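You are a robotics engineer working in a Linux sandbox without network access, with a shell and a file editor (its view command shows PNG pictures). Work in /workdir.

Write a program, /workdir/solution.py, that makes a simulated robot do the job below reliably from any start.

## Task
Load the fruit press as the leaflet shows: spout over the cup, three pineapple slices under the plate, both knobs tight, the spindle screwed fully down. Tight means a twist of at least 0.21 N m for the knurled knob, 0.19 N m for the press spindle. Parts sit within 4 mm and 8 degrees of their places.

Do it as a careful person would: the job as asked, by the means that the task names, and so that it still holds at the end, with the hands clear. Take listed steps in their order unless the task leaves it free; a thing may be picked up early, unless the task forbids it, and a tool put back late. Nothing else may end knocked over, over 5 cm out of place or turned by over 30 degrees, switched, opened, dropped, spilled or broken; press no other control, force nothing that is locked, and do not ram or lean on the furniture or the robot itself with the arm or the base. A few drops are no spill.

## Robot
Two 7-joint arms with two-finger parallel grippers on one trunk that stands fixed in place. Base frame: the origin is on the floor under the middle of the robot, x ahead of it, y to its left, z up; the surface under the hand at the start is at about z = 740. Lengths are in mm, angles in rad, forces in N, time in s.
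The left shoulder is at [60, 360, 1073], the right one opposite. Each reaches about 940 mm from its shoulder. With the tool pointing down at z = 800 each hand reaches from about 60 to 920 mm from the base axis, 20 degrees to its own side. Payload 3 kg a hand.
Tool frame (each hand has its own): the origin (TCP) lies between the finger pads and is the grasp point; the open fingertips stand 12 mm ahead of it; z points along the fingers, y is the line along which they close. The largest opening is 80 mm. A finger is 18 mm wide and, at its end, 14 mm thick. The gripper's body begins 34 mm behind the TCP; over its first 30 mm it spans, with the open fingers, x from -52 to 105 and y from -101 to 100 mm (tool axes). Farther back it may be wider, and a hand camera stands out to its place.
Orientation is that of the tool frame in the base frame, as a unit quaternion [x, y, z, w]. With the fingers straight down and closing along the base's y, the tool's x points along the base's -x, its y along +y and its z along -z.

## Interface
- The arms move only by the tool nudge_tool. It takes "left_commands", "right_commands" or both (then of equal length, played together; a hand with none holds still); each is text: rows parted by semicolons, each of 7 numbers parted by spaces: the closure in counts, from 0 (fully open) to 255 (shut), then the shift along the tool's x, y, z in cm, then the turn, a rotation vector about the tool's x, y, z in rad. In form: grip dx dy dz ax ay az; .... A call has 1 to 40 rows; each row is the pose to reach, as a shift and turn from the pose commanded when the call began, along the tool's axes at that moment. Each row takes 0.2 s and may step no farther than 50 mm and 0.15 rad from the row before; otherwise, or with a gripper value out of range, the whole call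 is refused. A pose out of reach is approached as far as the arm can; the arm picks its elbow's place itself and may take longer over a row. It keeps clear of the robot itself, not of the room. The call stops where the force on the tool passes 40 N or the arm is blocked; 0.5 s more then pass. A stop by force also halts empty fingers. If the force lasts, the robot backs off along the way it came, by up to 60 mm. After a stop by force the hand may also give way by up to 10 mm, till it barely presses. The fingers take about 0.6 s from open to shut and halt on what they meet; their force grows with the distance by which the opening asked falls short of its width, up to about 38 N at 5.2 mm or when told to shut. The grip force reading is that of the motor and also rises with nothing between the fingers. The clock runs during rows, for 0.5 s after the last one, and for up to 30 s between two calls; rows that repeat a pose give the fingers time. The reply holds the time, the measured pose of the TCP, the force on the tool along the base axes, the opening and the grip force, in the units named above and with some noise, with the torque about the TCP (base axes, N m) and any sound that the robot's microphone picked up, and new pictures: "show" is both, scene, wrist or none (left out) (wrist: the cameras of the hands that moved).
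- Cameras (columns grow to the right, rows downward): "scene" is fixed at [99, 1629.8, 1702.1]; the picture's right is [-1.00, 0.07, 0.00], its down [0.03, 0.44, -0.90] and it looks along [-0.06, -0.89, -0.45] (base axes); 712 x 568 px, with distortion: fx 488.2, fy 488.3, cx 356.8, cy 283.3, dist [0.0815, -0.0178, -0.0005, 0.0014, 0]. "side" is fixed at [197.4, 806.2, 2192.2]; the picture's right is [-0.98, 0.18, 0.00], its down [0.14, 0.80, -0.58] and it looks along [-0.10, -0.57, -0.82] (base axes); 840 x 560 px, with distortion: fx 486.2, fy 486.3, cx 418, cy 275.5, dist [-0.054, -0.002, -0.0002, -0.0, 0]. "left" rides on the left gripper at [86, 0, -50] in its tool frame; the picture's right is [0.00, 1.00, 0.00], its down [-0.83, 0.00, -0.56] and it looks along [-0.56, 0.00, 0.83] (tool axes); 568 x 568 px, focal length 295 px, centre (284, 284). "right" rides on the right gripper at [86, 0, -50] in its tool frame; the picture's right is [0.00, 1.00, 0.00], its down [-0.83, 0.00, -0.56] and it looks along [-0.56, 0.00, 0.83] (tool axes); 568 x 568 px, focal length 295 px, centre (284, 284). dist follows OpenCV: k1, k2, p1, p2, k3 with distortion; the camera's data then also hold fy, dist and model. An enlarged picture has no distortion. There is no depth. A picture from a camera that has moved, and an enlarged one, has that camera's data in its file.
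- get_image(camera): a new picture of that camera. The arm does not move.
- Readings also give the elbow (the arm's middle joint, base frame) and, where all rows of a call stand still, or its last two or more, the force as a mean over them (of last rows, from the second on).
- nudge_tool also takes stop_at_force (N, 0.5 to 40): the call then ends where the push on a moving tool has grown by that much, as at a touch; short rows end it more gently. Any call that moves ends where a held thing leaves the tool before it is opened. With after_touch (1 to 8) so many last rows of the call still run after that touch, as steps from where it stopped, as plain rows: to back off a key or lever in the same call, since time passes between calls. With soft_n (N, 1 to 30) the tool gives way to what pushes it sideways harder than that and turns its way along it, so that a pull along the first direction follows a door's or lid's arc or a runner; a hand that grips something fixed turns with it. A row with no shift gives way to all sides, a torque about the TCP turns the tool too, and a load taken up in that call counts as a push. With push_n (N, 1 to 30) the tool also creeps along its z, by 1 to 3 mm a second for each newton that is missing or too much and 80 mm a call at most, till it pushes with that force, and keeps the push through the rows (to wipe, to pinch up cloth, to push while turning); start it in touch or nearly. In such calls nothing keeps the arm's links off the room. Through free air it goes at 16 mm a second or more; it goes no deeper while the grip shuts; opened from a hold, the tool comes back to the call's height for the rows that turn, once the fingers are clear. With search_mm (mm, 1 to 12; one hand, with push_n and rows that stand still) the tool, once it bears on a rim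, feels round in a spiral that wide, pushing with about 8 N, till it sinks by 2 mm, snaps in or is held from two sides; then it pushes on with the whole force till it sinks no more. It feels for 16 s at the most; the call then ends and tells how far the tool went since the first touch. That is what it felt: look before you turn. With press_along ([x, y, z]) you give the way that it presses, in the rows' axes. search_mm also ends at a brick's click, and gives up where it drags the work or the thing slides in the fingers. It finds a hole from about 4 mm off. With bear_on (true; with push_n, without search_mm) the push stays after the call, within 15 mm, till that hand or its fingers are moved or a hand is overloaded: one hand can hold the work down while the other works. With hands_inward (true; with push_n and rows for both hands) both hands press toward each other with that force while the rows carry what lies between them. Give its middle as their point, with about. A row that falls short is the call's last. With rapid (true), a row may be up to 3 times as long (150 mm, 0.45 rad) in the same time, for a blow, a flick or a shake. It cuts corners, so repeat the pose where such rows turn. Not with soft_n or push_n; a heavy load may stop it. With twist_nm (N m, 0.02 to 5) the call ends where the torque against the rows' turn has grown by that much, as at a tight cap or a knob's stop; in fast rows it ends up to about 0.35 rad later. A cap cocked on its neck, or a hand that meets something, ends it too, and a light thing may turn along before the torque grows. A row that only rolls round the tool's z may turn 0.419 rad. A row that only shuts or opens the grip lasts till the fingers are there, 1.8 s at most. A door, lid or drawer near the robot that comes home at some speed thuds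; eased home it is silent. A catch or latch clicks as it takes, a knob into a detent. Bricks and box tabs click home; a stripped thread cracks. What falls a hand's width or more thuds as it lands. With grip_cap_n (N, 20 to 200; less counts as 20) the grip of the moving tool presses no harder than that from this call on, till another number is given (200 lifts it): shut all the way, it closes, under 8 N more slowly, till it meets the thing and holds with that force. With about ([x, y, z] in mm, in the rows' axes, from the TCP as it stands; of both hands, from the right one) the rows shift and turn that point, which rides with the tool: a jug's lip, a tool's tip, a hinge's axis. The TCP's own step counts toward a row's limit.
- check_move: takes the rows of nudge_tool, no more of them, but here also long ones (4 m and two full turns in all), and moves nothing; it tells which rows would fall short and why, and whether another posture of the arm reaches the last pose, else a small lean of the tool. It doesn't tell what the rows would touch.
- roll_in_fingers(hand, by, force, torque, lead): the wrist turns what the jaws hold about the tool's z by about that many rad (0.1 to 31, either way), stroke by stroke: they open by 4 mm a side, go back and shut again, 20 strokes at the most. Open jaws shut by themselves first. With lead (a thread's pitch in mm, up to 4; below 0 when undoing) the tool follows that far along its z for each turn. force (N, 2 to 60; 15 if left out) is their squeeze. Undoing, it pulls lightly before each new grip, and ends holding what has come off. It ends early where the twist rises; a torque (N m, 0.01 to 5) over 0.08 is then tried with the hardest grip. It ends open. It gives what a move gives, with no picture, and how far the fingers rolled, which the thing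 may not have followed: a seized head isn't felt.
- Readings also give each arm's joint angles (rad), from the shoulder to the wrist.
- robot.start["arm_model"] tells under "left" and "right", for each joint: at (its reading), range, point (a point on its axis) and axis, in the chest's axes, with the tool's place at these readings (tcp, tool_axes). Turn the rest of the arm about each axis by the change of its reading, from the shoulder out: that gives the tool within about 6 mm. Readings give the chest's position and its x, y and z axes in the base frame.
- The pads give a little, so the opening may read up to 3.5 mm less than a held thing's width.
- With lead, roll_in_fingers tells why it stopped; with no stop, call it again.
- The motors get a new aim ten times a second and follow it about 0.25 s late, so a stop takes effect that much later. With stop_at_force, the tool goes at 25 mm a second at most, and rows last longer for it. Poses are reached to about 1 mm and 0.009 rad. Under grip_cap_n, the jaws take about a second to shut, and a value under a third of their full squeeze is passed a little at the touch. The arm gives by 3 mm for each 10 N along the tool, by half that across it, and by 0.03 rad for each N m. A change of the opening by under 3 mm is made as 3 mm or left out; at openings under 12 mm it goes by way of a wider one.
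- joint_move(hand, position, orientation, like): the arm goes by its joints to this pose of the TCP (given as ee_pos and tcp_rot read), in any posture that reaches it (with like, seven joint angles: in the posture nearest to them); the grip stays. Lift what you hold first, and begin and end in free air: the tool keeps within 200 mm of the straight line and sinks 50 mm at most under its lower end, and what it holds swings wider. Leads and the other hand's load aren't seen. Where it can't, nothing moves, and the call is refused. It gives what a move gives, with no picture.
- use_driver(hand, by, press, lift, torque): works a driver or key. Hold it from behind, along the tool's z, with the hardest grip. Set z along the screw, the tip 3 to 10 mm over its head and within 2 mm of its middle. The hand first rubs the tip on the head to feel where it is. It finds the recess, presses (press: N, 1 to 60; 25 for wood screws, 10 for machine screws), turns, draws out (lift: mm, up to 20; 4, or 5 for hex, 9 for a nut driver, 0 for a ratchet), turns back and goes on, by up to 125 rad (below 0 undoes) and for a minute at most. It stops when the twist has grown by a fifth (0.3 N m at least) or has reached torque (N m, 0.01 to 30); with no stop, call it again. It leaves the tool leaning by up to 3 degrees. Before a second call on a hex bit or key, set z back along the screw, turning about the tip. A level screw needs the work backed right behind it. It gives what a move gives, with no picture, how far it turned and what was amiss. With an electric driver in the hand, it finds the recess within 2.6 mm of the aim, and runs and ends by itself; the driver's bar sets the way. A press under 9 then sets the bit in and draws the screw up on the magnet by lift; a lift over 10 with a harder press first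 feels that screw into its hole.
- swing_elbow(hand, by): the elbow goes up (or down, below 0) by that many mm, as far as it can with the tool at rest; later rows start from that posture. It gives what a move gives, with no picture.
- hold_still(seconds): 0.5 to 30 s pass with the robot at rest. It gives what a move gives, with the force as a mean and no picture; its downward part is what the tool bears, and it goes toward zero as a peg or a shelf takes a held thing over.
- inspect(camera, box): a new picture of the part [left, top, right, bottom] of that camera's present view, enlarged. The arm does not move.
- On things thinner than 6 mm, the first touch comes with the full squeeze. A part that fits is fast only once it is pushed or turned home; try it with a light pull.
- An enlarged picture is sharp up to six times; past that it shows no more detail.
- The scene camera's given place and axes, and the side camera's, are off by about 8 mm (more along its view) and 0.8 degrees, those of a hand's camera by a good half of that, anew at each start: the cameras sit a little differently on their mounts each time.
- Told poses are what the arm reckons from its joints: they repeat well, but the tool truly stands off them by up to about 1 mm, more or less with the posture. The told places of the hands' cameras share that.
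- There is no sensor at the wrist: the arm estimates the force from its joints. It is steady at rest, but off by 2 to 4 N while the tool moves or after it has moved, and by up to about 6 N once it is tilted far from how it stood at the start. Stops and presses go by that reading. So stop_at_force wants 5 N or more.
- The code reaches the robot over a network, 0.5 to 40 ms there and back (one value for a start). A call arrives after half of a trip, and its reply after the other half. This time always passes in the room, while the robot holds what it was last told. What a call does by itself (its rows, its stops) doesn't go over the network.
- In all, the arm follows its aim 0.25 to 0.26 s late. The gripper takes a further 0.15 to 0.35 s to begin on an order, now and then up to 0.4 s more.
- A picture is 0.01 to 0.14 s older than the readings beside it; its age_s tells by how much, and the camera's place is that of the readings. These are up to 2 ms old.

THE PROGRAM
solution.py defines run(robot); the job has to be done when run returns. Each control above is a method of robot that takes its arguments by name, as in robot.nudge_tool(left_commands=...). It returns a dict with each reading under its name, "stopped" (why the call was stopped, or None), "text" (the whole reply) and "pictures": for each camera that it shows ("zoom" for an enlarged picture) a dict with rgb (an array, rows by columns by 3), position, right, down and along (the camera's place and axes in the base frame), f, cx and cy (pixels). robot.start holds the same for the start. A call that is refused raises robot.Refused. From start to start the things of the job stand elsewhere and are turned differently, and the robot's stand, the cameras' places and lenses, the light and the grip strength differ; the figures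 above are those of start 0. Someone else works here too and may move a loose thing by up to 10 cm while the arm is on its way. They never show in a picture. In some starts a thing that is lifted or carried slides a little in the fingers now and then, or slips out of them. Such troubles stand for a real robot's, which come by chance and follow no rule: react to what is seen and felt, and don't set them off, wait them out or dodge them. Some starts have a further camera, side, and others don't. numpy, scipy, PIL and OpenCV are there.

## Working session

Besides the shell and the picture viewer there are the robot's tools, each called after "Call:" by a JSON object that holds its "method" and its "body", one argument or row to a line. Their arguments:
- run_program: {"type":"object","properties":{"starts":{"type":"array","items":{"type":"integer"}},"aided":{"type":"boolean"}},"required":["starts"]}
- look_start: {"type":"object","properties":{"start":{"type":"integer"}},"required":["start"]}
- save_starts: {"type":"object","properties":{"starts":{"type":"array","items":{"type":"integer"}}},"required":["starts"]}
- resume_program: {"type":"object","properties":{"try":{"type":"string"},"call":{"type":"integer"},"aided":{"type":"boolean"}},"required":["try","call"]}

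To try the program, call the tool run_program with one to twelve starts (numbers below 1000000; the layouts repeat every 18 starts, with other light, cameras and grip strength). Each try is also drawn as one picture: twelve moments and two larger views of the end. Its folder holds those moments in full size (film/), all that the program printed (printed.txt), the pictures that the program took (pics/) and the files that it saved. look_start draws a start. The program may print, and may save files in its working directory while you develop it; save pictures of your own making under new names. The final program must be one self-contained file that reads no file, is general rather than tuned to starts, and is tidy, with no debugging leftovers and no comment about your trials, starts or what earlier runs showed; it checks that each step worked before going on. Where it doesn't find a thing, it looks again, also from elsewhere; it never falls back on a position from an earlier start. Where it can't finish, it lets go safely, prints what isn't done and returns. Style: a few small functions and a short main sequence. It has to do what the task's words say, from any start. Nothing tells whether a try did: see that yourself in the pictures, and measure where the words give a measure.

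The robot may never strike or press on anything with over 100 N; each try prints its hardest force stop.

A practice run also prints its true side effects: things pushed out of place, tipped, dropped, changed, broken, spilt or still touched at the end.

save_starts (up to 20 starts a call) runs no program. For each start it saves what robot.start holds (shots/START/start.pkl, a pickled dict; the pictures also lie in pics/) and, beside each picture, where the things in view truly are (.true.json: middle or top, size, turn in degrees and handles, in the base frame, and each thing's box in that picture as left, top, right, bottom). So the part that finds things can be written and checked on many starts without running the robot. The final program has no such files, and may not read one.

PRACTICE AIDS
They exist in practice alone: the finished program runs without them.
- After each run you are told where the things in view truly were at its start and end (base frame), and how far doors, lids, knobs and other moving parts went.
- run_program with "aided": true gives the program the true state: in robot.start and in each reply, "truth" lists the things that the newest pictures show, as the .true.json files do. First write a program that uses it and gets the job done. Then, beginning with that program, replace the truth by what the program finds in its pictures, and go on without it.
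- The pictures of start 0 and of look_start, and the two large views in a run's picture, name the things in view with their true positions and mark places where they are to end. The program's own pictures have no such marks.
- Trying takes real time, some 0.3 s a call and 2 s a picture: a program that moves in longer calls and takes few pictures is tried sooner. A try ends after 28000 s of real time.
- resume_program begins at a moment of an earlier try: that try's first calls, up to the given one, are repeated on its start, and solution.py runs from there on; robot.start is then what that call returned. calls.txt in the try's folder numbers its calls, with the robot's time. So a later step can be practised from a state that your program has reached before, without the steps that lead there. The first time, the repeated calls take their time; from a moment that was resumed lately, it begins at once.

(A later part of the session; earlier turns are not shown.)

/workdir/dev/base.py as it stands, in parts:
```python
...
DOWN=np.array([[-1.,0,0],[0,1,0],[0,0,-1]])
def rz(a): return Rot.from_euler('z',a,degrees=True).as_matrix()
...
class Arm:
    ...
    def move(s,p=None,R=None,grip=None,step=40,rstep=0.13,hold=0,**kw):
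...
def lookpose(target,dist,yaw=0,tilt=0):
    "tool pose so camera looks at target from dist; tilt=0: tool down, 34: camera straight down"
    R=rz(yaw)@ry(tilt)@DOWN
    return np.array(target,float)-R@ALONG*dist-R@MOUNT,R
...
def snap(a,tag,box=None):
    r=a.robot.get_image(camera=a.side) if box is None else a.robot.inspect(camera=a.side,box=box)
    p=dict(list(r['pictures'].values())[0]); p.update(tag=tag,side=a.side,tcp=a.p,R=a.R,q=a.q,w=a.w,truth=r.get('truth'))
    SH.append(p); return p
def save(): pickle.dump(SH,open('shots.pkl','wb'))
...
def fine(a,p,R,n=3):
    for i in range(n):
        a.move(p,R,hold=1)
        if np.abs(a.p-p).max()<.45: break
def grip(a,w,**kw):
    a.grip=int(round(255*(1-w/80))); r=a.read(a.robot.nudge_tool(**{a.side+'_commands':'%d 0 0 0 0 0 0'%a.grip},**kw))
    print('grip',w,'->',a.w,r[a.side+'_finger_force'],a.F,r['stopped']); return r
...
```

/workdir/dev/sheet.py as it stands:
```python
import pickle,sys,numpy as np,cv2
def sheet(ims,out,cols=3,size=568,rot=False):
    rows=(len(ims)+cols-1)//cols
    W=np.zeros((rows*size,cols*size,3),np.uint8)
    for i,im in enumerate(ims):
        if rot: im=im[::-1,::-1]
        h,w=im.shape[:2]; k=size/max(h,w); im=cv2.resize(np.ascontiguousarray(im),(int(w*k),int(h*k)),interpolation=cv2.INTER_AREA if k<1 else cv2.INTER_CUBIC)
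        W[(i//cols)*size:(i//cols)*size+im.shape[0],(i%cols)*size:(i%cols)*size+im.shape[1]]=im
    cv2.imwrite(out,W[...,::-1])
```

```bash
cd /workdir && cat runs/010_start0/printed.txt | cut -c1-260 && python3 -c "
import pickle,sys
sys.path.insert(0,'dev')
from sheet import sheet
S=pickle.load(open('runs/010_start0/shots.pkl','rb'))
print([(s['side'],s['tag']) for s in S])
sheet([s['rgb'] for s in S[2:]],'pics/t.png',4,400,rot=True)
"
```

```text
grip 80 -> 79.7 0.1 [-2.8 -0.7 -2.8] None
   TRUE press spindle [629.0, -242.0, 765.0] 120.0 69 [720.0, 810.0] {}
right to [ 643.4 -323.9  864.3] at [ 643.6 -324.   864. ] F [-1.  -1.  -1.7] w 79.7 stop None q [0.045, 0.482, -0.112, 1.969, 0.714, 0.956, 0.843]
right to [ 639.1 -299.3  821. ] at [ 638.7 -298.8  820.6] F [-2.9 -0.9 -1.2] w 79.7 stop None q [0.068, 0.559, -0.077, 1.976, 0.759, 0.869, 0.82]
   TRUE press spindle [629.0, -242.0, 765.0] 120.0 69 [720.0, 810.0] {}
right to [ 634.8 -274.6  777.7] at [ 635.3 -274.6  778.5] F [-1.6 -0.2 -0.4] w 79.7 stop None q [0.084, 0.644, -0.038, 1.962, 0.81, 0.789, 0.792]
   TRUE press spindle [629.0, -242.0, 765.0] 120.0 69 [720.0, 810.0] {}
grip 0 -> 53.5 38.1 [-2.9  0.2 -1. ] None
   TRUE press spindle [631.0, -241.0, 765.0] 117.0 69 [721.0, 809.0] {}
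right to [ 634.8 -274.6 1050. ] at [ 634.9 -276.1 1049.8] F [-2.9  0.4 -4.4] w 53.5 stop None q [0.105, 0.173, -0.113, 1.929, 0.578, 1.21, 1.129]
   TRUE press spindle [630.0, -242.0, 1037.0] 118.0 69 [992.0, 1081.0] {}
[51.52258362  1.11595125 63.44919665] [-6.26684978e-01 -2.35993607e-04 -7.79272663e-01]
38.805968786425055 [ 1.80781591e-04 -1.51693766e-04  9.99999972e-01]
right to [ 600. -150. 1080.] at [ 600.5 -149.6 1080.3] F [-3.3 -1.4 -2.6] w 53.5 stop None q [0.34, -0.093, 0.024, 2.332, 0.838, 0.422, -1.194]
right to [ 672.6   -6.6 1033.7] at [ 671.5   -6.5 1033.3] F [-3.7 -0.1 -3.1] w 53.5 stop None q [0.459, 0.316, 0.093, 1.96, 0.707, 0.281, -0.963]
right to [ 672.6   -6.6 1001.7] at [ 672.5   -6.2 1002.3] F [-2.8  1.8 -4.1] w 53.5 stop None q [0.478, 0.368, 0.086, 1.957, 0.789, 0.237, -1.049]
right to [ 672.6   -6.6 1001.7] at [ 673.4   -7.3 1001.4] F [-2.4 -0.6 -3.4] w 53.5 stop None q [0.471, 0.372, 0.089, 1.953, 0.798, 0.239, -1.049]
right to [ 672.6   -6.6 1001.7] at [ 672.2   -6.  1002.1] F [-2.2 -0.3 -3.9] w 53.5 stop None q [0.475, 0.368, 0.089, 1.957, 0.796, 0.239, -1.045]
   TRUE press spindle [671.0, -5.0, 966.0] -124.0 2 [920.0, 1012.0] {}
right to [672.6  -6.6 953.7] at [671.4  -6.8 971.3] F [-6.3 -1.8 -4.9] w 53.3 stop stopped in row 13 (right hand): the force on the tool changed by as much as was asked; the commanded pose now lies on the row's line, as far along as the tool got q [0.426, 0.42
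  >> stopped in row 13 (right hand): the force on the tool changed by as much as was asked; the commanded pose now lies on the row's line, as far along as the tool got {'time': 451.5, "right joints allow a turn about the tool's z of": [3.316, -4.014], 'stopped
dz -22.432655872399323
   TRUE press spindle [671.0, -6.0, 935.0] -123.0 0 [890.0, 980.0] {}
grip 75 -> 75.4 0.1 [-1.7 -0.1 -3. ] None
   TRUE press spindle [671.0, -6.0, 935.0] -123.0 0 [890.0, 980.0] {}
right to [ 648.2  -35.6 1038.1] at [ 647.9  -35.9 1038.3] F [-2.7 -0.7 -1.5] w 75.4 stop None q [0.433, 0.216, 0.101, 2.079, 0.785, 0.278, -1.052]
   TRUE press spindle [671.0, -6.0, 935.0] -123.0 0 [890.0, 980.0] {}
right to [ 670.6   -5.8 1040. ] at [ 671.7   -5.3 1039.9] F [-2.9  0.8 -1.6] w 75.4 stop None q [0.731, 0.545, -0.269, 1.395, 0.14, 1.225, 0.452]
right to [ 670.6   -5.8 1010. ] at [ 669.8   -6.1 1009.6] F [-3.6 -0.6  0.1] w 75.4 stop None q [0.728, 0.555, -0.26, 1.457, 0.15, 1.148, 0.443]
right to [ 670.6   -5.8 1010. ] at [ 671.    -5.4 1010.8] F [-3.  -0.3  0.4] w 75.4 stop None q [0.726, 0.56, -0.26, 1.447, 0.15, 1.154, 0.443]
right to [ 670.6   -5.8 1010. ] at [ 671.1   -6.3 1009.8] F [-2.7 -0.9 -0.1] w 75.4 stop None q [0.726, 0.559, -0.26, 1.452, 0.15, 1.15, 0.442]
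right to [670.6  -5.8 971. ] at [669.8  -5.8 970.6] F [-2.2 -1.5  0.2] w 75.4 stop None q [0.721, 0.59, -0.248, 1.503, 0.162, 1.066, 0.44]
   TRUE press spindle [671.0, -6.0, 935.0] -123.0 0 [890.0, 980.0] {}
grip 0 -> 54.0 38.6 [-4.2 -4.1  0.2] None
   TRUE press spindle [671.0, -6.0, 935.0] -122.0 0 [890.0, 980.0] {}
right to [671.5  -6.2 971.8] at [670.   -6.6 970.8] F [-7.3 -4.5 -0.3] w 54.0 stop None q [0.721, 0.59, -0.25, 1.501, 0.161, 1.068, 0.442]
   TRUE press spindle [671.0, -6.0, 935.0] -122.0 0 [890.0, 980.0] {}
  >> None {'time': 513.5, 'fingers rolled': 12.008, 'strokes': 5} [671.3  -6.9 967.9] [-3.8  0.5 -1.7] [-0.07, -0.39, -0.15] 68.9
   TRUE pineapple slice [671.0, -10.0, 846.0] -115.0 0 [838.0, 855.0] {}
   TRUE pineapple slice [672.0, -6.0, 812.0] -47.0 0 [804.0, 821.0] {}
   TRUE pineapple slice [669.0, -9.0, 829.0] 180.0 0 [821.0, 838.0] {}
   TRUE press plate [671.0, -6.0, 866.0] 113.0 0 [855.0, 878.0] {}
   TRUE press spindle [671.0, -6.0, 932.0] -90.0 0 [887.0, 976.0] {}
  >> None {'time': 567.6, 'fingers rolled': 12.008, 'strokes': 6} [671.9  -6.  964.5] [-2.2  0.9 -2.1] [-0.34, -0.26, 0.05] 68.4
   TRUE pineapple slice [671.0, -10.0, 846.0] -115.0 0 [838.0, 855.0] {}
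   TRUE pineapple slice [671.0, -6.0, 812.0] -47.0 0 [804.0, 821.0] {}
   TRUE pineapple slice [669.0, -9.0, 829.0] 180.0 0 [821.0, 838.0] {}
   TRUE press plate [671.0, -6.0, 866.0] 113.0 0 [855.0, 878.0] {}
   TRUE press spindle [671.0, -6.0, 928.0] -56.0 0 [883.0, 973.0] {}
  >> None {'time': 621.5, 'fingers rolled': 12.008, 'strokes': 6} [671.5  -6.8 961.3] [-2.4 -0.2 -0.8] [-0.1, -0.24, -0.02] 68.4
   TRUE pineapple slice [671.0, -10.0, 846.0] -115.0 0 [838.0, 855.0] {}
   TRUE pineapple slice [671.0, -6.0, 812.0] -47.0 0 [804.0, 821.0] {}
   TRUE pineapple slice [669.0, -9.0, 829.0] 180.0 0 [821.0, 838.0] {}
   TRUE press plate [671.0, -6.0, 866.0] 113.0 0 [855.0, 878.0] {}
   TRUE press spindle [671.0, -6.0, 925.0] -22.0 0 [880.0, 970.0] {}
  >> the twist at the wrist rose to the torque asked for {'time': 637.0, 'fingers rolled': 1.466, 'strokes': 3} [671.1  -6.6 960.8] [-3.2 -0.8 -1.7] [0.08, -0.25, 0.03] 68.2
   TRUE pineapple slice [671.0, -10.0, 846.0] -115.0 0 [838.0, 855.0] {}
   TRUE pineapple slice [671.0, -6.0, 812.0] -47.0 0 [804.0, 821.0] {}
   TRUE pineapple slice [669.0, -9.0, 829.0] 180.0 0 [821.0, 838.0] {}
   TRUE press plate [671.0, -6.0, 866.0] 113.0 0 [855.0, 878.0] {}
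   TRUE press spindle [671.0, -6.0, 924.0] -123.0 0 [879.0, 969.0] {}
  >> the twist at the wrist rose to the torque asked for {'time': 650.0, 'fingers rolled': 0.017, 'strokes': 2} [671.   -6.4 960.8] [-2.6 -0.1 -2.4] [0.02, -0.16, -0.15] 67.7
   TRUE fruit press frame [673.0, -36.0, 829.0] 1.0 0 [740.0, 918.0] {}
   TRUE press plate [671.0, -6.0, 866.0] 113.0 0 [855.0, 878.0] {}
   TRUE press spindle [671.0, -6.0, 924.0] -120.0 0 [879.0, 969.0] {}
  >> the twist at the wrist rose to the torque asked for {'time': 663.5, 'fingers rolled': 0.017, 'strokes': 2} [670.7  -6.1 960.8] [-1.3  0.3 -1.3] [-0.16, -0.17, -0.08] 68.2
   TRUE fruit press frame [673.0, -36.0, 829.0] 1.0 0 [740.0, 918.0] {}
   TRUE press plate [671.0, -6.0, 866.0] 113.0 0 [855.0, 878.0] {}
   TRUE press spindle [671.0, -6.0, 924.0] -123.0 0 [879.0, 969.0] {}
  >> None {'time': 691.5, 'fingers rolled': 2.985, 'strokes': 3} [671.9  -7.2 961.3] [-3.3 -1.2 -0.9] [0.04, -0.49, -0.14] 67.2
   TRUE fruit press frame [673.0, -36.0, 829.0] 1.0 0 [740.0, 918.0] {}
   TRUE press plate [671.0, -6.0, 866.0] 112.0 0 [855.0, 878.0] {}
   TRUE press spindle [671.0, -6.0, 924.0] -123.0 0 [879.0, 969.0] {}
right to [ 671.5   -6.2 1080. ] at [ 671.3   -6.4 1080.4] F [-2.5  0.4 -2.3] w 0.0 stop None q [0.614, 0.511, -0.131, 1.328, 0.093, 1.306, 1.824]
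[('right', 'pre'), ('right', 'pre'), ('right', 'at'), ('right', 'shut'), ('right', 'held'), ('right', 'over'), ('right', 'overz'), ('right', 'in'), ('right', 'left'), ('right', 'top'), ('right', 'top'), ('right', 'top'), ('right', 'top'), ('right', 'done'), ('right', 'end')]
```

View /workdir/pics/t.png

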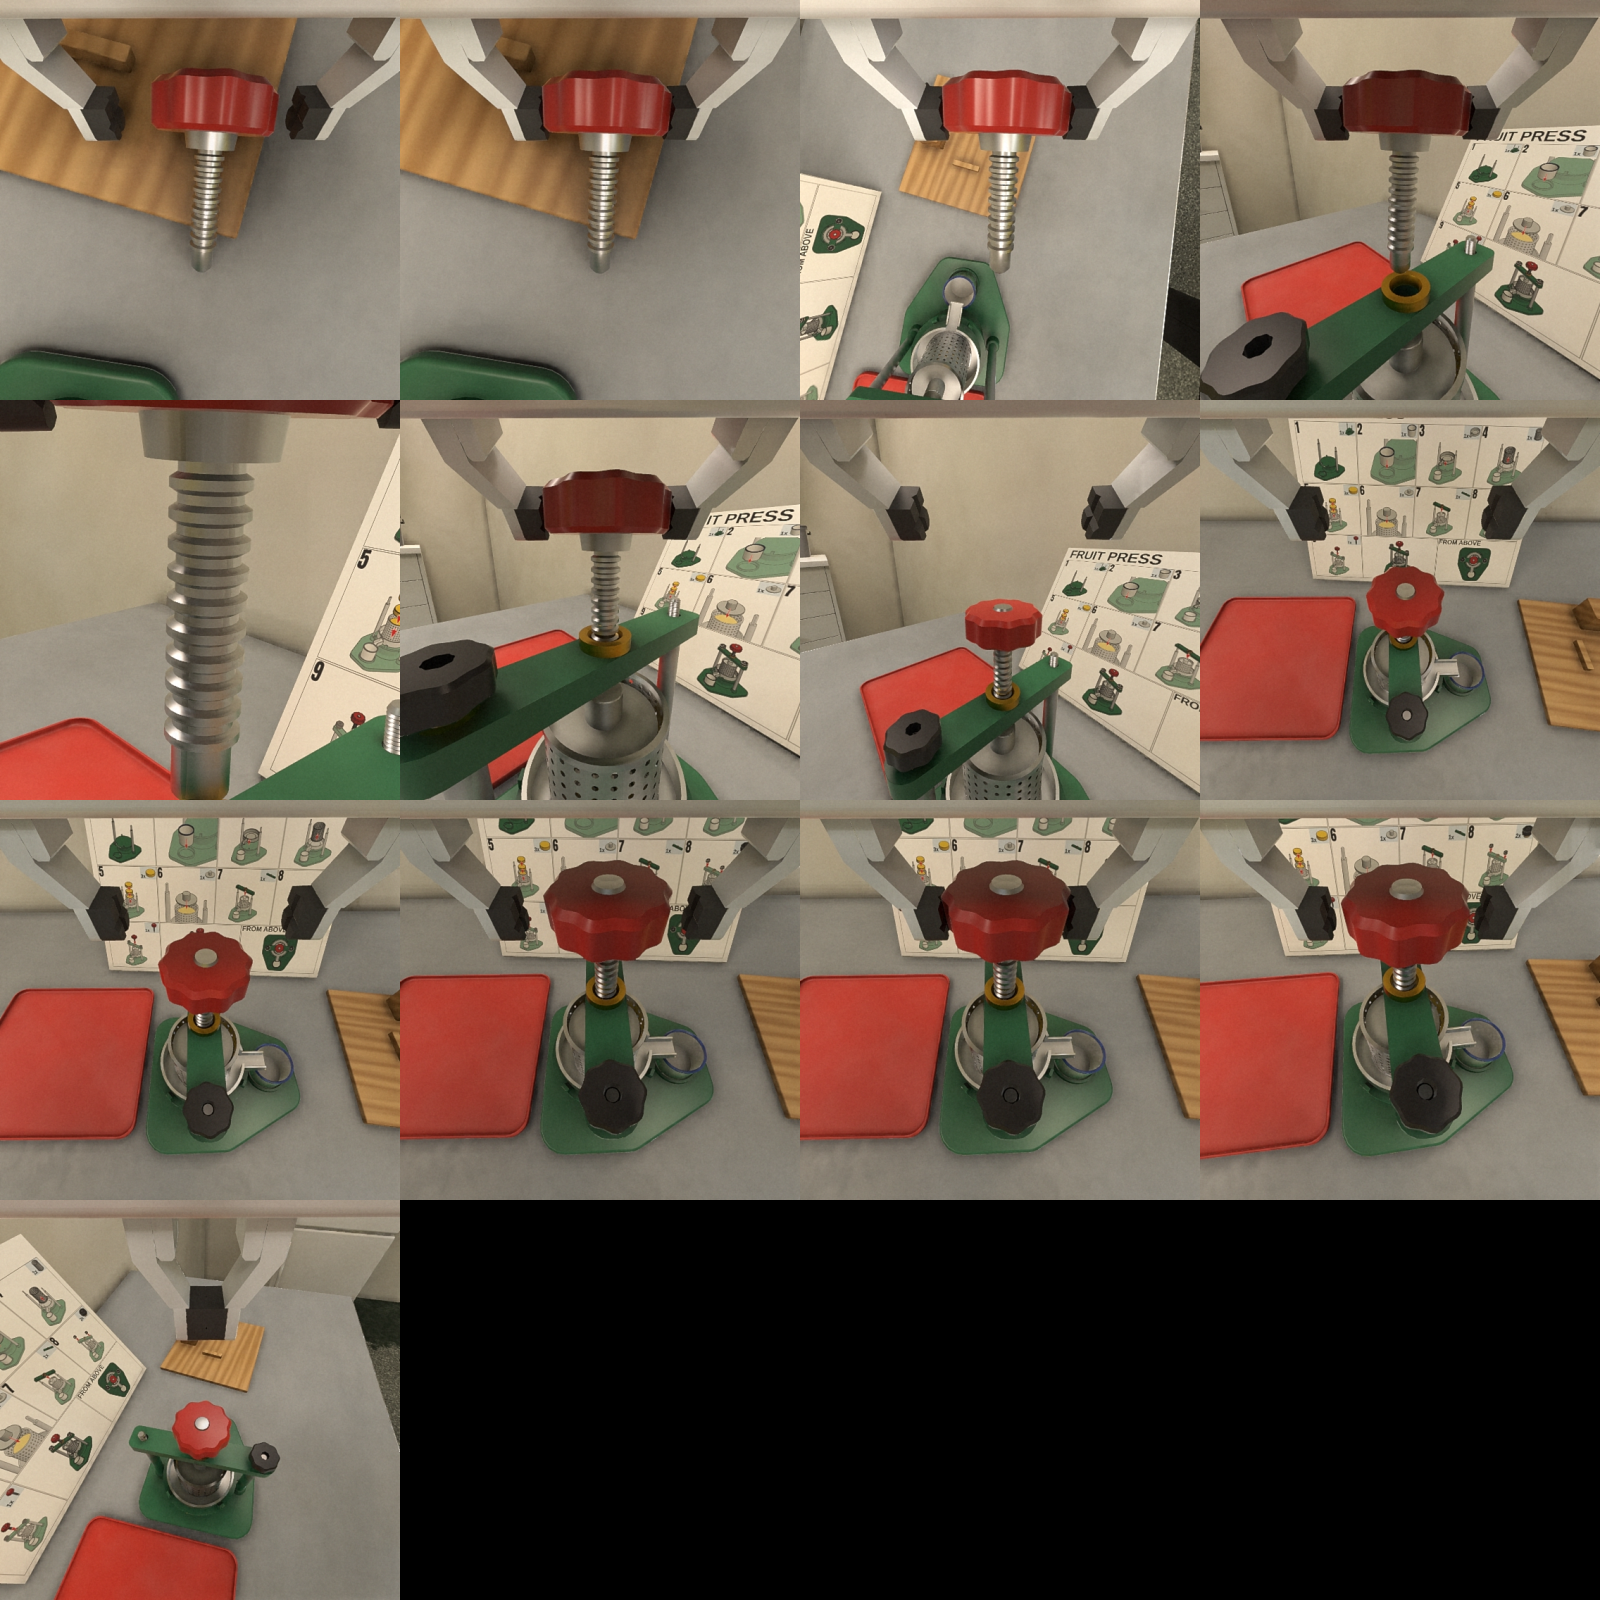

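```bash
cd /workdir; cat runs/006_start0/solution.py | sed -n '/^def run/,$p'; grep -v '^left to\|^right to' runs/006_start0/printed.txt | cut -c1-200 | head -60; head -5 runs/006_start0/calls.txt; cat runs/005_start0/solution.py | sed -n '/^def run/,$p'
```

```text
def run(robot):
    L=Arm(robot,'left'); A=Arm(robot,'right')
    A.move([500,-400,1050])
    for d in ['0 0 0','0 0 0','0.02 0 0','0.02 0 0','0.02 0 0','0.02 0 0','-0.08 0 0','0 0.05 0','0 -0.05 0','0 0 0.05','0 0 -0.05','3 0 0','-3 0 0','0 3 0','0 -3 0','0 0 3','0 0 -3','0 0 0']:
        A.read(robot.nudge_tool(right_commands='0 %s 0 0 0'%d)); print(d,A.p,A.r['right_tcp_rot'])
    O=np.array([672.5,-6,740]); ex=rz(1)@[1,0,0]; ey=rz(1)@[0,1,0]
    def pick(a,p,yaw,w0,w1,name=None,R=None,**kw):
        R=rz(yaw)@DOWN if R is None else R; p=np.array(p,float)
        a.move([*p[:2],1000],R); grip(a,w0); fine(a,p-40*R[:,2],R)
        if name:
            c=min((np.array(t['centre']) for t in tr(a,name)),key=lambda c:np.linalg.norm(c-p)); p[:2]=c[:2]; fine(a,p+40*Z,R)
        a.move(p,R,stop_at_force=8); grip(a,w1,**kw); a.move([*p[:2],1000],R,hold=3); snap(a,'held')
    def place(a,p,yaw,w,name,over=3):
        R=rz(yaw)@DOWN
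        a.move([*p[:2],1000],R); fine(a,p+25*Z,R); snap(a,'over'); r=a.move(p-over*Z,R,stop_at_force=6,step=5); print('  dz',a.p[2]-p[2]); r=grip(a,w); said(r,a); a.move([*p[:2],1000],R); tr(a,name)
    pick(L,[725,305,780],-34,66,47,'cup'); place(L,O-92*ey+48*Z,-89,62,'cup')
    pick(L,[762-64,157,758],0,40,0); place(L,O-64*ey+70*Z,91,32,'pan')
    pick(L,[785,265,808],0,80,64,'sleeve'); place(L,O+124*Z,-20,80,'sleeve')
    pick(L,[502,183,756],0,72,0,'slice',grip_cap_n=20); place(L,O+143*Z,-20,64,'slice',0)
    pick(L,[629,161,760],0,72,0,'slice',grip_cap_n=20); place(L,O+143*Z,-20,64,'slice',0)
    pick(L,[638,301,760],0,72,0,'slice',grip_cap_n=20); place(L,O+143*Z,-20,64,'slice',0)
    L.move([450,350,1050],DOWN)
    n=np.array([-4,-.77,21.2]); n/=np.linalg.norm(n); R=Rot.align_vectors([n],[Z])[0].as_matrix()@DOWN
    pick(A,np.array([553.2,-463.7,767])-0*n,0,40,0,R=R); A.move(None,DOWN); tr(A,'plate'); place(A,O+133*Z,20,30,'plate',6)
    pick(A,[703,-350.5,774],83.4,42,0); tr(A,'bar'); place(A,O+166*Z,91,40,'bar')
    save()
0 0 0 [ 500.  -399.9 1050.3] [0.0, 1.0, 0.0, 0.0]
0 0 0 [ 500.  -399.9 1050.4] [0.0, 1.0, 0.0, 0.0]
0.02 0 0 [ 500.  -399.9 1050.3] [0.0, 1.0, 0.0, 0.0]
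0.02 0 0 [ 500.  -399.9 1050.3] [0.0, 1.0, 0.0, 0.0]
0.02 0 0 [ 500.  -399.9 1050.3] [0.0, 1.0, 0.0, 0.0]
0.02 0 0 [ 498.9 -399.7 1050.3] [0.0, 1.0, 0.0, 0.0]
-0.08 0 0 [ 500.1 -399.6 1050.1] [0.0, 1.0, 0.0, 0.0]
0 0.05 0 [ 500.1 -399.7 1050.2] [0.0, 1.0, 0.0, 0.0]
0 -0.05 0 [ 500.1 -399.7 1050.2] [0.0, 1.0, 0.0, 0.0]
0 0 0.05 [ 500.1 -399.8 1049.2] [0.0, 1.0, 0.0, 0.0]
0 0 -0.05 [ 499.8 -399.8 1050.5] [0.0, 1.0, 0.0, 0.0]
3 0 0 [ 469.8 -400.3 1050.1] [0.0, 1.0, 0.0, 0.0]
-3 0 0 [ 500.3 -399.7 1049.8] [0.0, 1.0, 0.0, -0.001]
0 3 0 [ 499.8 -370.4 1050.2] [0.0, 1.0, -0.001, 0.0]
0 -3 0 [ 499.8 -400.3 1050.2] [-0.001, 1.0, 0.001, 0.0]
0 0 3 [ 499.9 -400.5 1020.2] [0.0, 1.0, 0.0, 0.0]
0 0 -3 [ 500.2 -400.6 1050.4] [0.0, 1.0, 0.0, 0.0]
0 0 0 [ 500.  -400.4 1050.3] [0.0, 1.0, 0.0, 0.0]
grip 66 -> 66.0 0.0 [-0.4  1.9  0.5] None
   TRUE juice cup [725.0, 305.0, 764.0] -90.0 0 [744.0, 784.0] {}
grip 47 -> 50.9 25.5 [0.3 1.6 1.8] None
  dz 0.7000000000000455
grip 62 -> 61.9 0.0 [-0.5  0.3  0.2] None
  >> None {'time': 35.8, "left joints allow a turn about the tool's z of": [2.967, -3.142]} [674.6 -97.9 788.6] [-0.5  0.3  0.2] [-0.12, -0.1, 0.04] 61.9
   TRUE juice cup [674.0, -97.0, 772.0] -144.0 0 [752.0, 792.0] {}
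grip 40 -> 39.8 0.0 [-0.1  0.7 -0.4] None
grip 0 -> 20.6 38.0 [ 0.7  2.3 -0.1] None
  dz 1.1000000000000227
grip 32 -> 31.7 0.0 [ 1.4  2.  -0.5] None
  >> None {'time': 60.5, "left joints allow a turn about the tool's z of": [6.109, -0.175]} [673.4 -69.7 812.1] [ 1.4  2.  -0.5] [-0.26, 0.08, 0.06] 31.7
   TRUE spouted juice pan [673.0, -20.0, 807.0] 1.0 0 [796.0, 818.0] {}
grip 80 -> 79.9 0.1 [-0.8  0.8  1. ] None
   TRUE perforated sleeve [785.0, 265.0, 779.0] -90.0 0 [744.0, 814.0] {}
grip 64 -> 70.1 38.2 [ 1.  -0.6  2. ] None
  dz -0.8999999999999773
grip 80 -> 79.9 0.0 [ 0.7 -0.1  1. ] None
  >> None {'time': 84.3, "left joints allow a turn about the tool's z of": [4.189, -2.269]} [671.9  -6.1 863. ] [ 0.7 -0.1  1. ] [-0.09, 0.11, 0.05] 79.9
   TRUE perforated sleeve [672.0, -6.0, 835.0] -110.0 0 [800.0, 870.0] {}
grip 72 -> 72.0 0.0 [1.1 0.9 0.4] None
   TRUE pineapple slice [638.0, 301.0, 752.0] -90.0 0 [744.0, 761.0] {}
   TRUE pineapple slice [502.0, 183.0, 748.0] -27.0 0 [740.0, 757.0] {}
   TRUE pineapple slice [629.0, 161.0, 752.0] -163.0 0 [744.0, 761.0] {}
grip 0 -> 54.5 17.3 [-0.9  0.9 -1. ] None
  dz 0.8999999999999773
grip 64 -> 63.8 0.1 [1.3 2.  1.5] None
  >> None {'time': 108.0, "left joints allow a turn about the tool's z of": [4.189, -2.269]} [672.3  -5.9 884. ] [1.3 2.  1.5] [-0.29, 0.15, 0.03] 63.8
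   TRUE pineapple slice [638.0, 301.0, 752.0] -90.0 0 [744.0, 761.0] {}
   TRUE pineapple slice [673.0, -6.0, 812.0] -47.0 0 [804.0, 821.0] {}
   TRUE pineapple slice [629.0, 161.0, 752.0] -163.0 0 [744.0, 761.0] {}
grip 72 -> 72.0 0.1 [0.7 0.5 1.1] None
   TRUE pineapple slice [638.0, 301.0, 752.0] -90.0 0 [744.0, 761.0] {}
   TRUE pineapple slice [673.0, -6.0, 812.0] -47.0 0 [804.0, 821.0] {}
   TRUE pineapple slice [629.0, 161.0, 752.0] -163.0 0 [744.0, 761.0] {}
grip 0 -> 54.2 16.8 [-0.6  0.1 -0.5] None
  dz 1.0
grip 64 -> 63.6 0.0 [ 0.9 -0.2  3.4] None
  >> None {'time': 131.7, "left joints allow a turn about the tool's z of": [4.189, -2.269]} [672.6  -6.  884. ] [ 0.9 -0.2  3.4] [0.0, 0.11, 0.03] 63.6
   TRUE pineapple slice [638.0, 301.0, 752.0] -90.0 0 [744.0, 761.0] {}
   TRUE pineapple slice [672.0, -6.0, 812.0] -47.0 0 [804.0, 821.0] {}
   TRUE pineapple slice [671.0, -8.0, 829.0] -180.0 0 [821.0, 838.0] {}
1 1.8 s nudge_tool
2 2.5 s nudge_tool
3 3.2 s nudge_tool
4 3.9 s nudge_tool
5 4.6 s nudge_tool
def run(robot):
    L=Arm(robot,'left'); A=Arm(robot,'right')
    print(robot.check_move(left_commands='0 -50 0 0 0 0 0'))
    print(robot.check_move(left_commands='0 -10 0 0 0 0 1.5;0 -10 0 0 0 0 3')['text'])
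    print(robot.check_move(left_commands='0 -10 0 0 0 0 -1.5;0 -10 0 0 0 0 -3')['text'])
    A.move([500,-400,1050])
    O=np.array([672.5,-6,740]); ex=rz(1)@[1,0,0]; ey=rz(1)@[0,1,0]; Z=np.array([0,0,1.])
    def pick(p,yaw,w0,w1,**kw):
        R=rz(yaw)@DOWN; p=np.array(p,float)
        L.move([*p[:2],1000],R); grip(L,w0); fine(L,p+40*Z,R); L.move(p,R,stop_at_force=8); grip(L,w1,**kw); L.move([*p[:2],1000],R,hold=3); snap(L,'held')
    def place(p,yaw,w,name,over=3):
        R=rz(yaw)@DOWN
        L.move([*p[:2],1000],R); fine(L,p+20*Z,R,2); snap(L,'over'); r=L.move(p-over*Z,R,stop_at_force=6,step=5); print('  dz',L.p[2]-p[2]); r=grip(L,w); print(r['text'][-300:]); L.move([*p[:2],1000],R); tr(L,name)
    pick([725,305,780],-34,66,47); place(O-92*ey+48*Z,-89,62,'cup')
    pick([762-64,157,758],0,40,0); tr(L,'pan'); place(O-64*ey+70*Z,91,32,'pan')
    pick([785,265,808],0,80,64); place(O+123*Z,-20,80,'sleeve')
    pick([502,183,757],0,72,55); place(O+143*Z,-20,64,'slice',0)
    pick([629,161,761],0,72,53); place(O+143*Z,-20,64,'slice',0)
    pick([638,301,761],0,72,56); place(O+143*Z,-20,64,'slice',0)
    save()
```

```bash
cd /workdir && grep -v '^left to\|^right to' runs/006_start0/printed.txt | cut -c1-160 | sed -n '61,90p'; awk '$2>80 && $2<95' runs/006_start0/calls.txt; python3 -c "
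import pickle,sys
sys.path.insert(0,'dev')
from sheet import sheet
S=pickle.load(open('runs/006_start0/shots.pkl','rb'))
print([(s['side'],s['tag']) for s in S])
sheet([s['rgb'] for s in S[1::2]][:8],'pics/t.png',4,400,rot=True)
"
```

```text
grip 72 -> 71.8 0.0 [-1.3 -0.1 -2. ] None
   TRUE pineapple slice [638.0, 301.0, 752.0] -90.0 0 [744.0, 761.0] {}
   TRUE pineapple slice [672.0, -6.0, 812.0] -47.0 0 [804.0, 821.0] {}
   TRUE pineapple slice [671.0, -8.0, 829.0] -180.0 0 [821.0, 838.0] {}
grip 0 -> 54.0 17.1 [0.  2.7 1.9] None
  dz 0.8999999999999773
grip 64 -> 63.8 0.0 [-0.4  0.4  1.2] None
  >> None {'time': 152.3, "left joints allow a turn about the tool's z of": [4.189, -2.269]} [672.1  -5.5 884. ] [-0.4  0.4  1.2] [-0.07, -0.05, 0.09] 63.8
   TRUE pineapple slice [672.0, -11.0, 846.0] -115.0 0 [838.0, 855.0] {}
   TRUE pineapple slice [672.0, -6.0, 812.0] -47.0 0 [804.0, 821.0] {}
   TRUE pineapple slice [670.0, -10.0, 829.0] 180.0 0 [821.0, 838.0] {}
grip 40 -> 40.1 0.1 [-2.5  0.4 -1.7] None
grip 0 -> 20.6 37.5 [-1.8 -1.2 -2.2] None
   TRUE press plate [552.0, -464.0, 989.0] 92.0 0 [978.0, 1001.0] {}
  dz 3.1000000000000227
grip 30 -> 30.7 0.1 [-1.8  0.3 -1.5] None
  >> None {'time': 175.8, "right joints allow a turn about the tool's z of": [2.269, -4.189]} [672.7  -5.9 875.1] [-1.8  0.3 -1.5] [-0.32, -0.14, -0.05] 30.7
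   TRUE press plate [672.0, -6.0, 866.0] 112.0 0 [855.0, 878.0] {}
grip 42 -> 41.5 0.1 [-3.2  0.1 -1.5] None
grip 0 -> 27.8 38.6 [-2.4  0.6 -1.3] None
   TRUE press crossbar [703.0, -350.0, 995.0] -96.0 0 [984.0, 1005.0] {}
  dz -2.3999999999999773
grip 40 -> 39.8 0.1 [-2.1 -0.5 -0.5] None
  >> None {'time': 196.4, "right joints allow a turn about the tool's z of": [3.491, -2.967]} [672.4  -6.1 903.7] [-2.1 -0.5 -0.5] [0.06, -0.26, -0.21] 39.8
   TRUE press crossbar [672.0, -6.0, 888.0] -89.0 0 [878.0, 898.0] {}
68 80.5 s nudge_tool
69 81.4 s nudge_tool
70 81.4 s get_image
71 83.4 s nudge_tool
72 84.3 s nudge_tool
73 85.6 s nudge_tool
74 85.6 s get_image
75 88.3 s nudge_tool
76 89.9 s nudge_tool
77 91.8 s nudge_tool
78 92.8 s nudge_tool
79 92.8 s get_image
80 93.7 s nudge_tool
[('left', 'held'), ('left', 'over'), ('left', 'held'), ('left', 'over'), ('left', 'held'), ('left', 'over'), ('left', 'held'), ('left', 'over'), ('left', 'held'), ('left', 'over'), ('left', 'held'), ('left', 'over'), ('right', 'held'), ('right', 'over'), ('right', 'held'), ('right', 'over')]
```

View /workdir/pics/t.png

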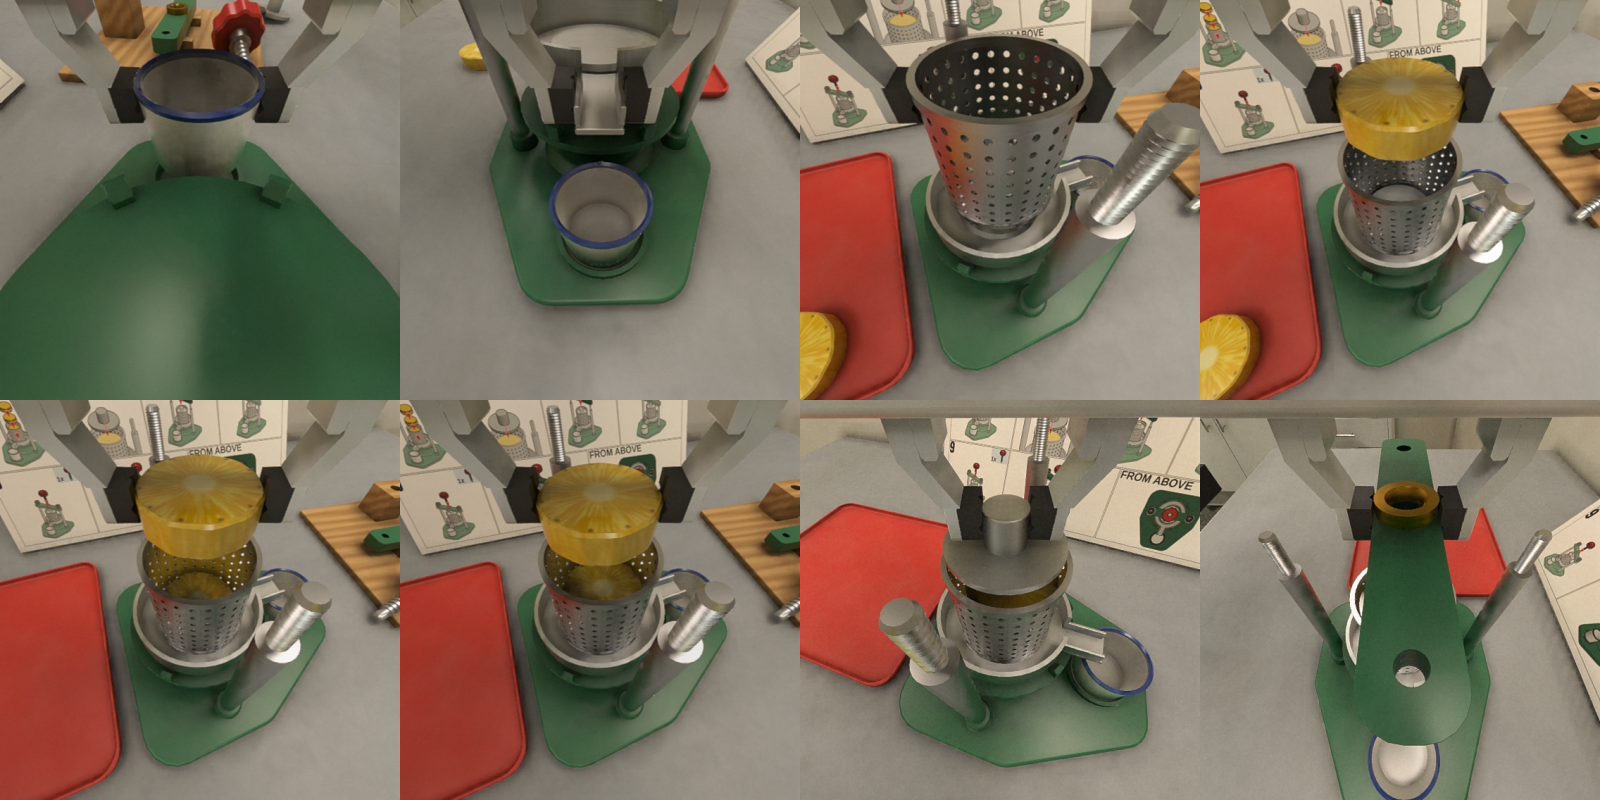

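```bash
cd /workdir && cat dev/base.py > solution.py && cat >> solution.py <<'EOF'
def run(robot):
    try: go(robot)
    finally: save()
def go(robot):
    L=Arm(robot,'left')
    O=np.array([672.0,-6,740]); R=rz(0)@DOWN; R2=rz(-20)@DOWN
    def inside():
        r=robot.get_image(camera='left')
        print('   IN',[(t['name'][-6:],t['centre'],t['tilt'],t['yaw']) for t in r['truth'] if ('slice' in t['name'] or 'sleeve' in t['name']) and t['centre'][2]>790])
    for p,up,ws in (([502,183,740],21,(57,64)),([629,161,744],21,(57,64)),([638,301,744],21,(57,64))):
        p=np.array(p,float)+up*Z
        L.move([*p[:2],900],R,grip=20); L.move(p+30*Z,R)
        c=min((np.array(t['centre']) for t in robot.get_image(camera='left')['truth'] if 'slice' in t['name']),key=lambda c:np.linalg.norm(c-p)); p[:2]=c[:2]
        L.move(p+30*Z,R); L.move(p,R,stop_at_force=8,step=10); grip(L,0,grip_cap_n=20); L.move([*p[:2],960],R)
        L.move([*O[:2],960],R2); fine(L,O+160*Z,R2); L.move(O+143.5*Z,R2,stop_at_force=6,step=4,hold=2); inside(); snap(L,'in')
        for w in ws: grip(L,w); inside()
        L.move([*O[:2],960],R2)
    inside()
EOF
```

```text
(no output)
```

Call:
{"method": "resume_program", "body": {
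  "try": "006_start0",
  "call": 74,
  "aided": true
}}

```text
start 0: the program ran to its end; ended at 139 s after 55 calls; force stops 0; side effects: none; picture: runs/011_start0/film.png
truly, at the start (base frame, mm): fruit press frame middle [673.0, -36.0, 829.0], turned 1.0 degrees; juice cup middle [725.0, 305.0, 764.0], turned -90.0 degrees; spouted juice pan middle [747.0, 157.0, 755.0], turned -90.0 degrees; perforated sleeve middle [785.0, 265.0, 779.0], turned -90.0 degrees; pineapple slice middle [638.0, 301.0, 752.0], turned -90.0 degrees; pineapple slice middle [502.0, 183.0, 748.0], turned -27.0 degrees; pineapple slice middle [629.0, 161.0, 752.0], turned -163.0 degrees; press plate middle [555.0, -463.0, 757.0], turned 93.0 degrees; press crossbar middle [703.0, -350.0, 770.0], turned -97.0 degrees; knurled knob middle [815.0, -441.0, 754.0], turned -20.0 degrees; knurled knob middle [597.0, -399.0, 759.0], turned 88.0 degrees; press spindle middle [631.0, -241.0, 765.0], turned 100.0 degrees; press parts board middle [703.0, -350.0, 765.0], turned -97.0 degrees; red press tray middle [710.0, 215.0, 745.0], turned -90.0 degrees; fruit press leaflet middle [967.0, -32.0, 873.0], turned -93.0 degrees
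truly, at the end (base frame, mm): fruit press frame middle [673.0, -36.0, 829.0], turned 1.0 degrees; juice cup middle [674.0, -97.0, 772.0], turned -144.0 degrees; spouted juice pan middle [672.0, -20.0, 807.0], turned 0.0 degrees; perforated sleeve middle [673.0, -6.0, 835.0], turned -110.0 degrees; pineapple slice middle [670.0, -7.0, 846.0], turned -107.0 degrees; pineapple slice middle [673.0, -6.0, 812.0], turned -47.0 degrees; pineapple slice middle [672.0, -3.0, 829.0], turned 175.0 degrees; press plate middle [555.0, -463.0, 757.0], turned 93.0 degrees; press crossbar middle [703.0, -350.0, 770.0], turned -97.0 degrees; knurled knob middle [815.0, -441.0, 754.0], turned -20.0 degrees; knurled knob middle [597.0, -399.0, 759.0], turned 88.0 degrees; press spindle middle [631.0, -241.0, 765.0], turned 100.0 degrees; red press tray middle [710.0, 215.0, 745.0], turned -90.0 degrees; fruit press leaflet middle [967.0, -32.0, 873.0], turned -93.0 degrees; press parts board middle [703.0, -350.0, 765.0], turned -97.0 degrees
 -110.0), (' slice', [673.0, -6.0, 812.0], 0, -47.0), (' slice', [673.0, -2.0, 829.0], 0, 173.0)]
grip 64 -> 63.6 0.2 [ 0.8  1.  -0.8] None
   IN [('sleeve', [672.0, -6.0, 835.0], 0, -110.0), (' slice', [673.0, -6.0, 812.0], 0, -47.0), (' slice', [673.0, -2.0, 829.0], 0, 173.0)]
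left to [672.  -6. 960.] at [671.9  -6.  959.7] F [ 1.1  1.3 -0.4] w 63.6 stop None q [0.618, 0.618, -0.103, 1.47, 0.068, 1.058, 0.152]
left to [638. 301. 900.] at [636.7 301.  901. ] F [ 0.2  3.2 -0.6] w 73.7 stop None q [0.346, 0.337, -0.248, 2.105, 0.122, 0.716, 0.019]
left to [638. 301. 795.] at [638.  300.7 795.4] F [0.8 1.1 1.9] w 73.7 stop None q [0.326, 0.565, -0.211, 2.08, 0.222, 0.52, -0.045]
left to [638. 301. 795.] at [637.3 301.  794.5] F [0.7 1.2 1.8] w 73.7 stop None q [0.316, 0.564, -0.202, 2.089, 0.232, 0.506, -0.058]
left to [638. 301. 765.] at [638.4 301.7 765.1] F [ 0.6 -0.1  0.4] w 73.7 stop None q [0.297, 0.635, -0.182, 2.056, 0.246, 0.475, -0.068]
grip 0 -> 54.0 17.9 [ 0.  -0.3  1.2] None
left to [638. 301. 960.] at [637.4 301.8 959.5] F [ 1.2  1.1 -0.5] w 54.0 stop None q [0.363, 0.236, -0.272, 2.077, 0.089, 0.84, 0.037]
left to [672.  -6. 960.] at [672.4  -6.4 959.7] F [0.9 2.6 0.1] w 54.0 stop None q [0.609, 0.618, -0.091, 1.466, 0.059, 1.056, 0.159]
left to [672.  -6. 900.] at [672.   -5.7 900.3] F [0.9 2.3 0.5] w 54.0 stop None q [0.602, 0.691, -0.08, 1.503, 0.065, 0.949, 0.155]
left to [672.   -6.  883.5] at [672.   -5.9 884. ] F [-1.4  1.   1.2] w 54.0 stop None q [0.6, 0.716, -0.079, 1.506, 0.065, 0.92, 0.155]
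   IN [('sleeve', [672.0, -6.0, 835.0], 0, -110.0), (' slice', [672.0, -6.0, 871.0], 0, -109.0), (' slice', [673.0, -6.0, 812.0], 0, -47.0), (' slice', [673.0, -2.0, 829.0], 0, 173.0)]
grip 57 -> 58.8 0.1 [-1.5  0.8  2.4] None
   IN [('sleeve', [673.0, -6.0, 835.0], 0, -110.0), (' slice', [670.0, -7.0, 846.0], 0, -107.0), (' slice', [673.0, -6.0, 812.0], 0, -47.0), (' slice', [672.0, -3.0, 829.0], 0, 175.0)]
grip 64 -> 63.8 0.2 [-1.3  0.8  0.4] None
   IN [('sleeve', [673.0, -6.0, 835.0], 0, -110.0), (' slice', [670.0, -7.0, 846.0], 0, -107.0), (' slice', [673.0, -6.0, 812.0], 0, -47.0), (' slice', [672.0, -3.0, 829.0], 0, 175.0)]
left to [672.  -6. 960.] at [672.   -5.6 959.7] F [ 0.9  1.7 -1. ] w 63.8 stop None q [0.6, 0.616, -0.079, 1.471, 0.052, 1.054, 0.162]
   IN [('sleeve', [673.0, -6.0, 835.0], 0, -110.0), (' slice', [670.0, -7.0, 846.0], 0, -107.0), (' slice', [673.0, -6.0, 812.0], 0, -47.0), (' slice', [672.0, -3.0, 829.0], 0, 175.0)]
```

```bash
cd /workdir && cat runs/011_start0/printed.txt | cut -c1-230 | grep -v 'to .*9[06]0. *\] at'
```

```text
left to [502. 183. 791.] at [502.4 183.  790.9] F [-0.4  1.5  1.4] w 73.9 stop None q [0.522, 0.375, -0.119, 2.452, 0.129, 0.321, 0.29]
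left to [502. 183. 791.] at [502.3 183.1 791.1] F [-0.1  1.5  0.9] w 73.9 stop None q [0.524, 0.374, -0.12, 2.454, 0.129, 0.319, 0.291]
left to [502. 183. 761.] at [501.8 182.4 760.8] F [ 0.3 -0.2  0.4] w 73.9 stop None q [0.517, 0.463, -0.101, 2.431, 0.201, 0.253, 0.234]
grip 0 -> 54.0 17.0 [0.4 0.3 0.5] None
left to [672.   -6.  883.5] at [672.4  -6.2 884. ] F [0.  1.4 2.3] w 54.0 stop stopped in row 7 (left hand): the force on the tool changed by as much as was asked; the commanded pose now lies on the row's line, as far along as the
   IN [('sleeve', [672.0, -6.0, 835.0], 0, -110.0), (' slice', [673.0, -6.0, 871.0], 0, -47.0)]
grip 57 -> 58.8 0.0 [0.  1.1 2. ] None
   IN [('sleeve', [672.0, -6.0, 835.0], 0, -110.0), (' slice', [673.0, -6.0, 812.0], 0, -47.0)]
grip 64 -> 63.6 0.0 [-0.1  1.1  2.1] None
   IN [('sleeve', [672.0, -6.0, 835.0], 0, -110.0), (' slice', [673.0, -6.0, 812.0], 0, -47.0)]
left to [629. 161. 795.] at [629.  161.6 794.8] F [-0.2  1.8  1. ] w 73.7 stop None q [0.482, 0.604, -0.143, 1.995, 0.155, 0.559, 0.23]
left to [629. 161. 795.] at [628.3 161.5 794.8] F [0.3 1.5 0. ] w 73.7 stop None q [0.485, 0.602, -0.145, 2.004, 0.154, 0.545, 0.234]
left to [629. 161. 765.] at [628.9 161.1 765.5] F [-1.3  0.1  0.6] w 73.7 stop None q [0.494, 0.672, -0.15, 1.981, 0.194, 0.501, 0.206]
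grip 0 -> 53.8 16.9 [-1.5  0.1  0.2] None
left to [672.   -6.  883.5] at [672.   -6.4 883.9] F [ 0.7  1.3 -0.2] w 53.8 stop None q [0.593, 0.716, -0.066, 1.506, 0.056, 0.922, 0.161]
   IN [('sleeve', [672.0, -6.0, 835.0], 0, -110.0), (' slice', [673.0, -6.0, 812.0], 0, -47.0), (' slice', [672.0, -7.0, 871.0], 0, 177.0)]
grip 57 -> 56.6 0.0 [ 0.8  0.9 -0.7] None
   IN [('sleeve', [672.0, -6.0, 835.0], 0, -110.0), (' slice', [673.0, -6.0, 812.0], 0, -47.0), (' slice', [673.0, -2.0, 829.0], 0, 173.0)]
grip 64 -> 63.6 0.2 [ 0.8  1.  -0.8] None
   IN [('sleeve', [672.0, -6.0, 835.0], 0, -110.0), (' slice', [673.0, -6.0, 812.0], 0, -47.0), (' slice', [673.0, -2.0, 829.0], 0, 173.0)]
left to [638. 301. 795.] at [638.  300.7 795.4] F [0.8 1.1 1.9] w 73.7 stop None q [0.326, 0.565, -0.211, 2.08, 0.222, 0.52, -0.045]
left to [638. 301. 795.] at [637.3 301.  794.5] F [0.7 1.2 1.8] w 73.7 stop None q [0.316, 0.564, -0.202, 2.089, 0.232, 0.506, -0.058]
left to [638. 301. 765.] at [638.4 301.7 765.1] F [ 0.6 -0.1  0.4] w 73.7 stop None q [0.297, 0.635, -0.182, 2.056, 0.246, 0.475, -0.068]
grip 0 -> 54.0 17.9 [ 0.  -0.3  1.2] None
left to [672.   -6.  883.5] at [672.   -5.9 884. ] F [-1.4  1.   1.2] w 54.0 stop None q [0.6, 0.716, -0.079, 1.506, 0.065, 0.92, 0.155]
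   IN [('sleeve', [672.0, -6.0, 835.0], 0, -110.0), (' slice', [672.0, -6.0, 871.0], 0, -109.0), (' slice', [673.0, -6.0, 812.0], 0, -47.0), (' slice', [673.0, -2.0, 829.0], 0, 173.0)]
grip 57 -> 58.8 0.1 [-1.5  0.8  2.4] None
   IN [('sleeve', [673.0, -6.0, 835.0], 0, -110.0), (' slice', [670.0, -7.0, 846.0], 0, -107.0), (' slice', [673.0, -6.0, 812.0], 0, -47.0), (' slice', [672.0, -3.0, 829.0], 0, 175.0)]
grip 64 -> 63.8 0.2 [-1.3  0.8  0.4] None
   IN [('sleeve', [673.0, -6.0, 835.0], 0, -110.0), (' slice', [670.0, -7.0, 846.0], 0, -107.0), (' slice', [673.0, -6.0, 812.0], 0, -47.0), (' slice', [672.0, -3.0, 829.0], 0, 175.0)]
   IN [('sleeve', [673.0, -6.0, 835.0], 0, -110.0), (' slice', [670.0, -7.0, 846.0], 0, -107.0), (' slice', [673.0, -6.0, 812.0], 0, -47.0), (' slice', [672.0, -3.0, 829.0], 0, 175.0)]
```

```bash
cd /workdir && tail -5 runs/011_start0/calls.txt && cat dev/base.py > solution.py && cat >> solution.py <<'EOF'
def run(robot):
    try: go(robot)
    finally: save()
def go(robot):
    L=Arm(robot,'left')
    O=np.array([672.0,-6,740]); R2=rz(-20)@DOWN
    def inside():
        r=robot.get_image(camera='left')
        print('   IN',[(t['name'][-6:],t['centre'],t['tilt'],t['yaw']) for t in r['truth'] if ('slice' in t['name'] or 'sleeve' in t['name']) and t['centre'][2]>790])
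    p,R=lookpose(O+115*Z,130,-20,30); L.move(p,R); snap(L,'look'); snap(L,'lookz',[184,184,384,384])
    L.move([*O[:2],930],R2); grip(L,0)
    for d in ([3,0,0],[0,-3,0],[-3,3,0]):
        d=np.array(d)
        L.move(O+135*Z-d/2,R2); L.move(O+122*Z-d/2,R2,stop_at_force=5,step=2); inside()
        L.move(L.p+d,R2,step=1,hold=1); inside(); L.move(L.p+8*Z); inside()
    L.move([*O[:2],960],R2,grip=0)
    p,R=lookpose(O+115*Z,130,-20,30); L.move(p,R); snap(L,'look'); snap(L,'lookz',[184,184,384,384])
EOF
```

```text
125 137.5 s get_image
126 138.4 s nudge_tool
127 138.4 s get_image
128 139.3 s nudge_tool
129 139.3 s get_image
```

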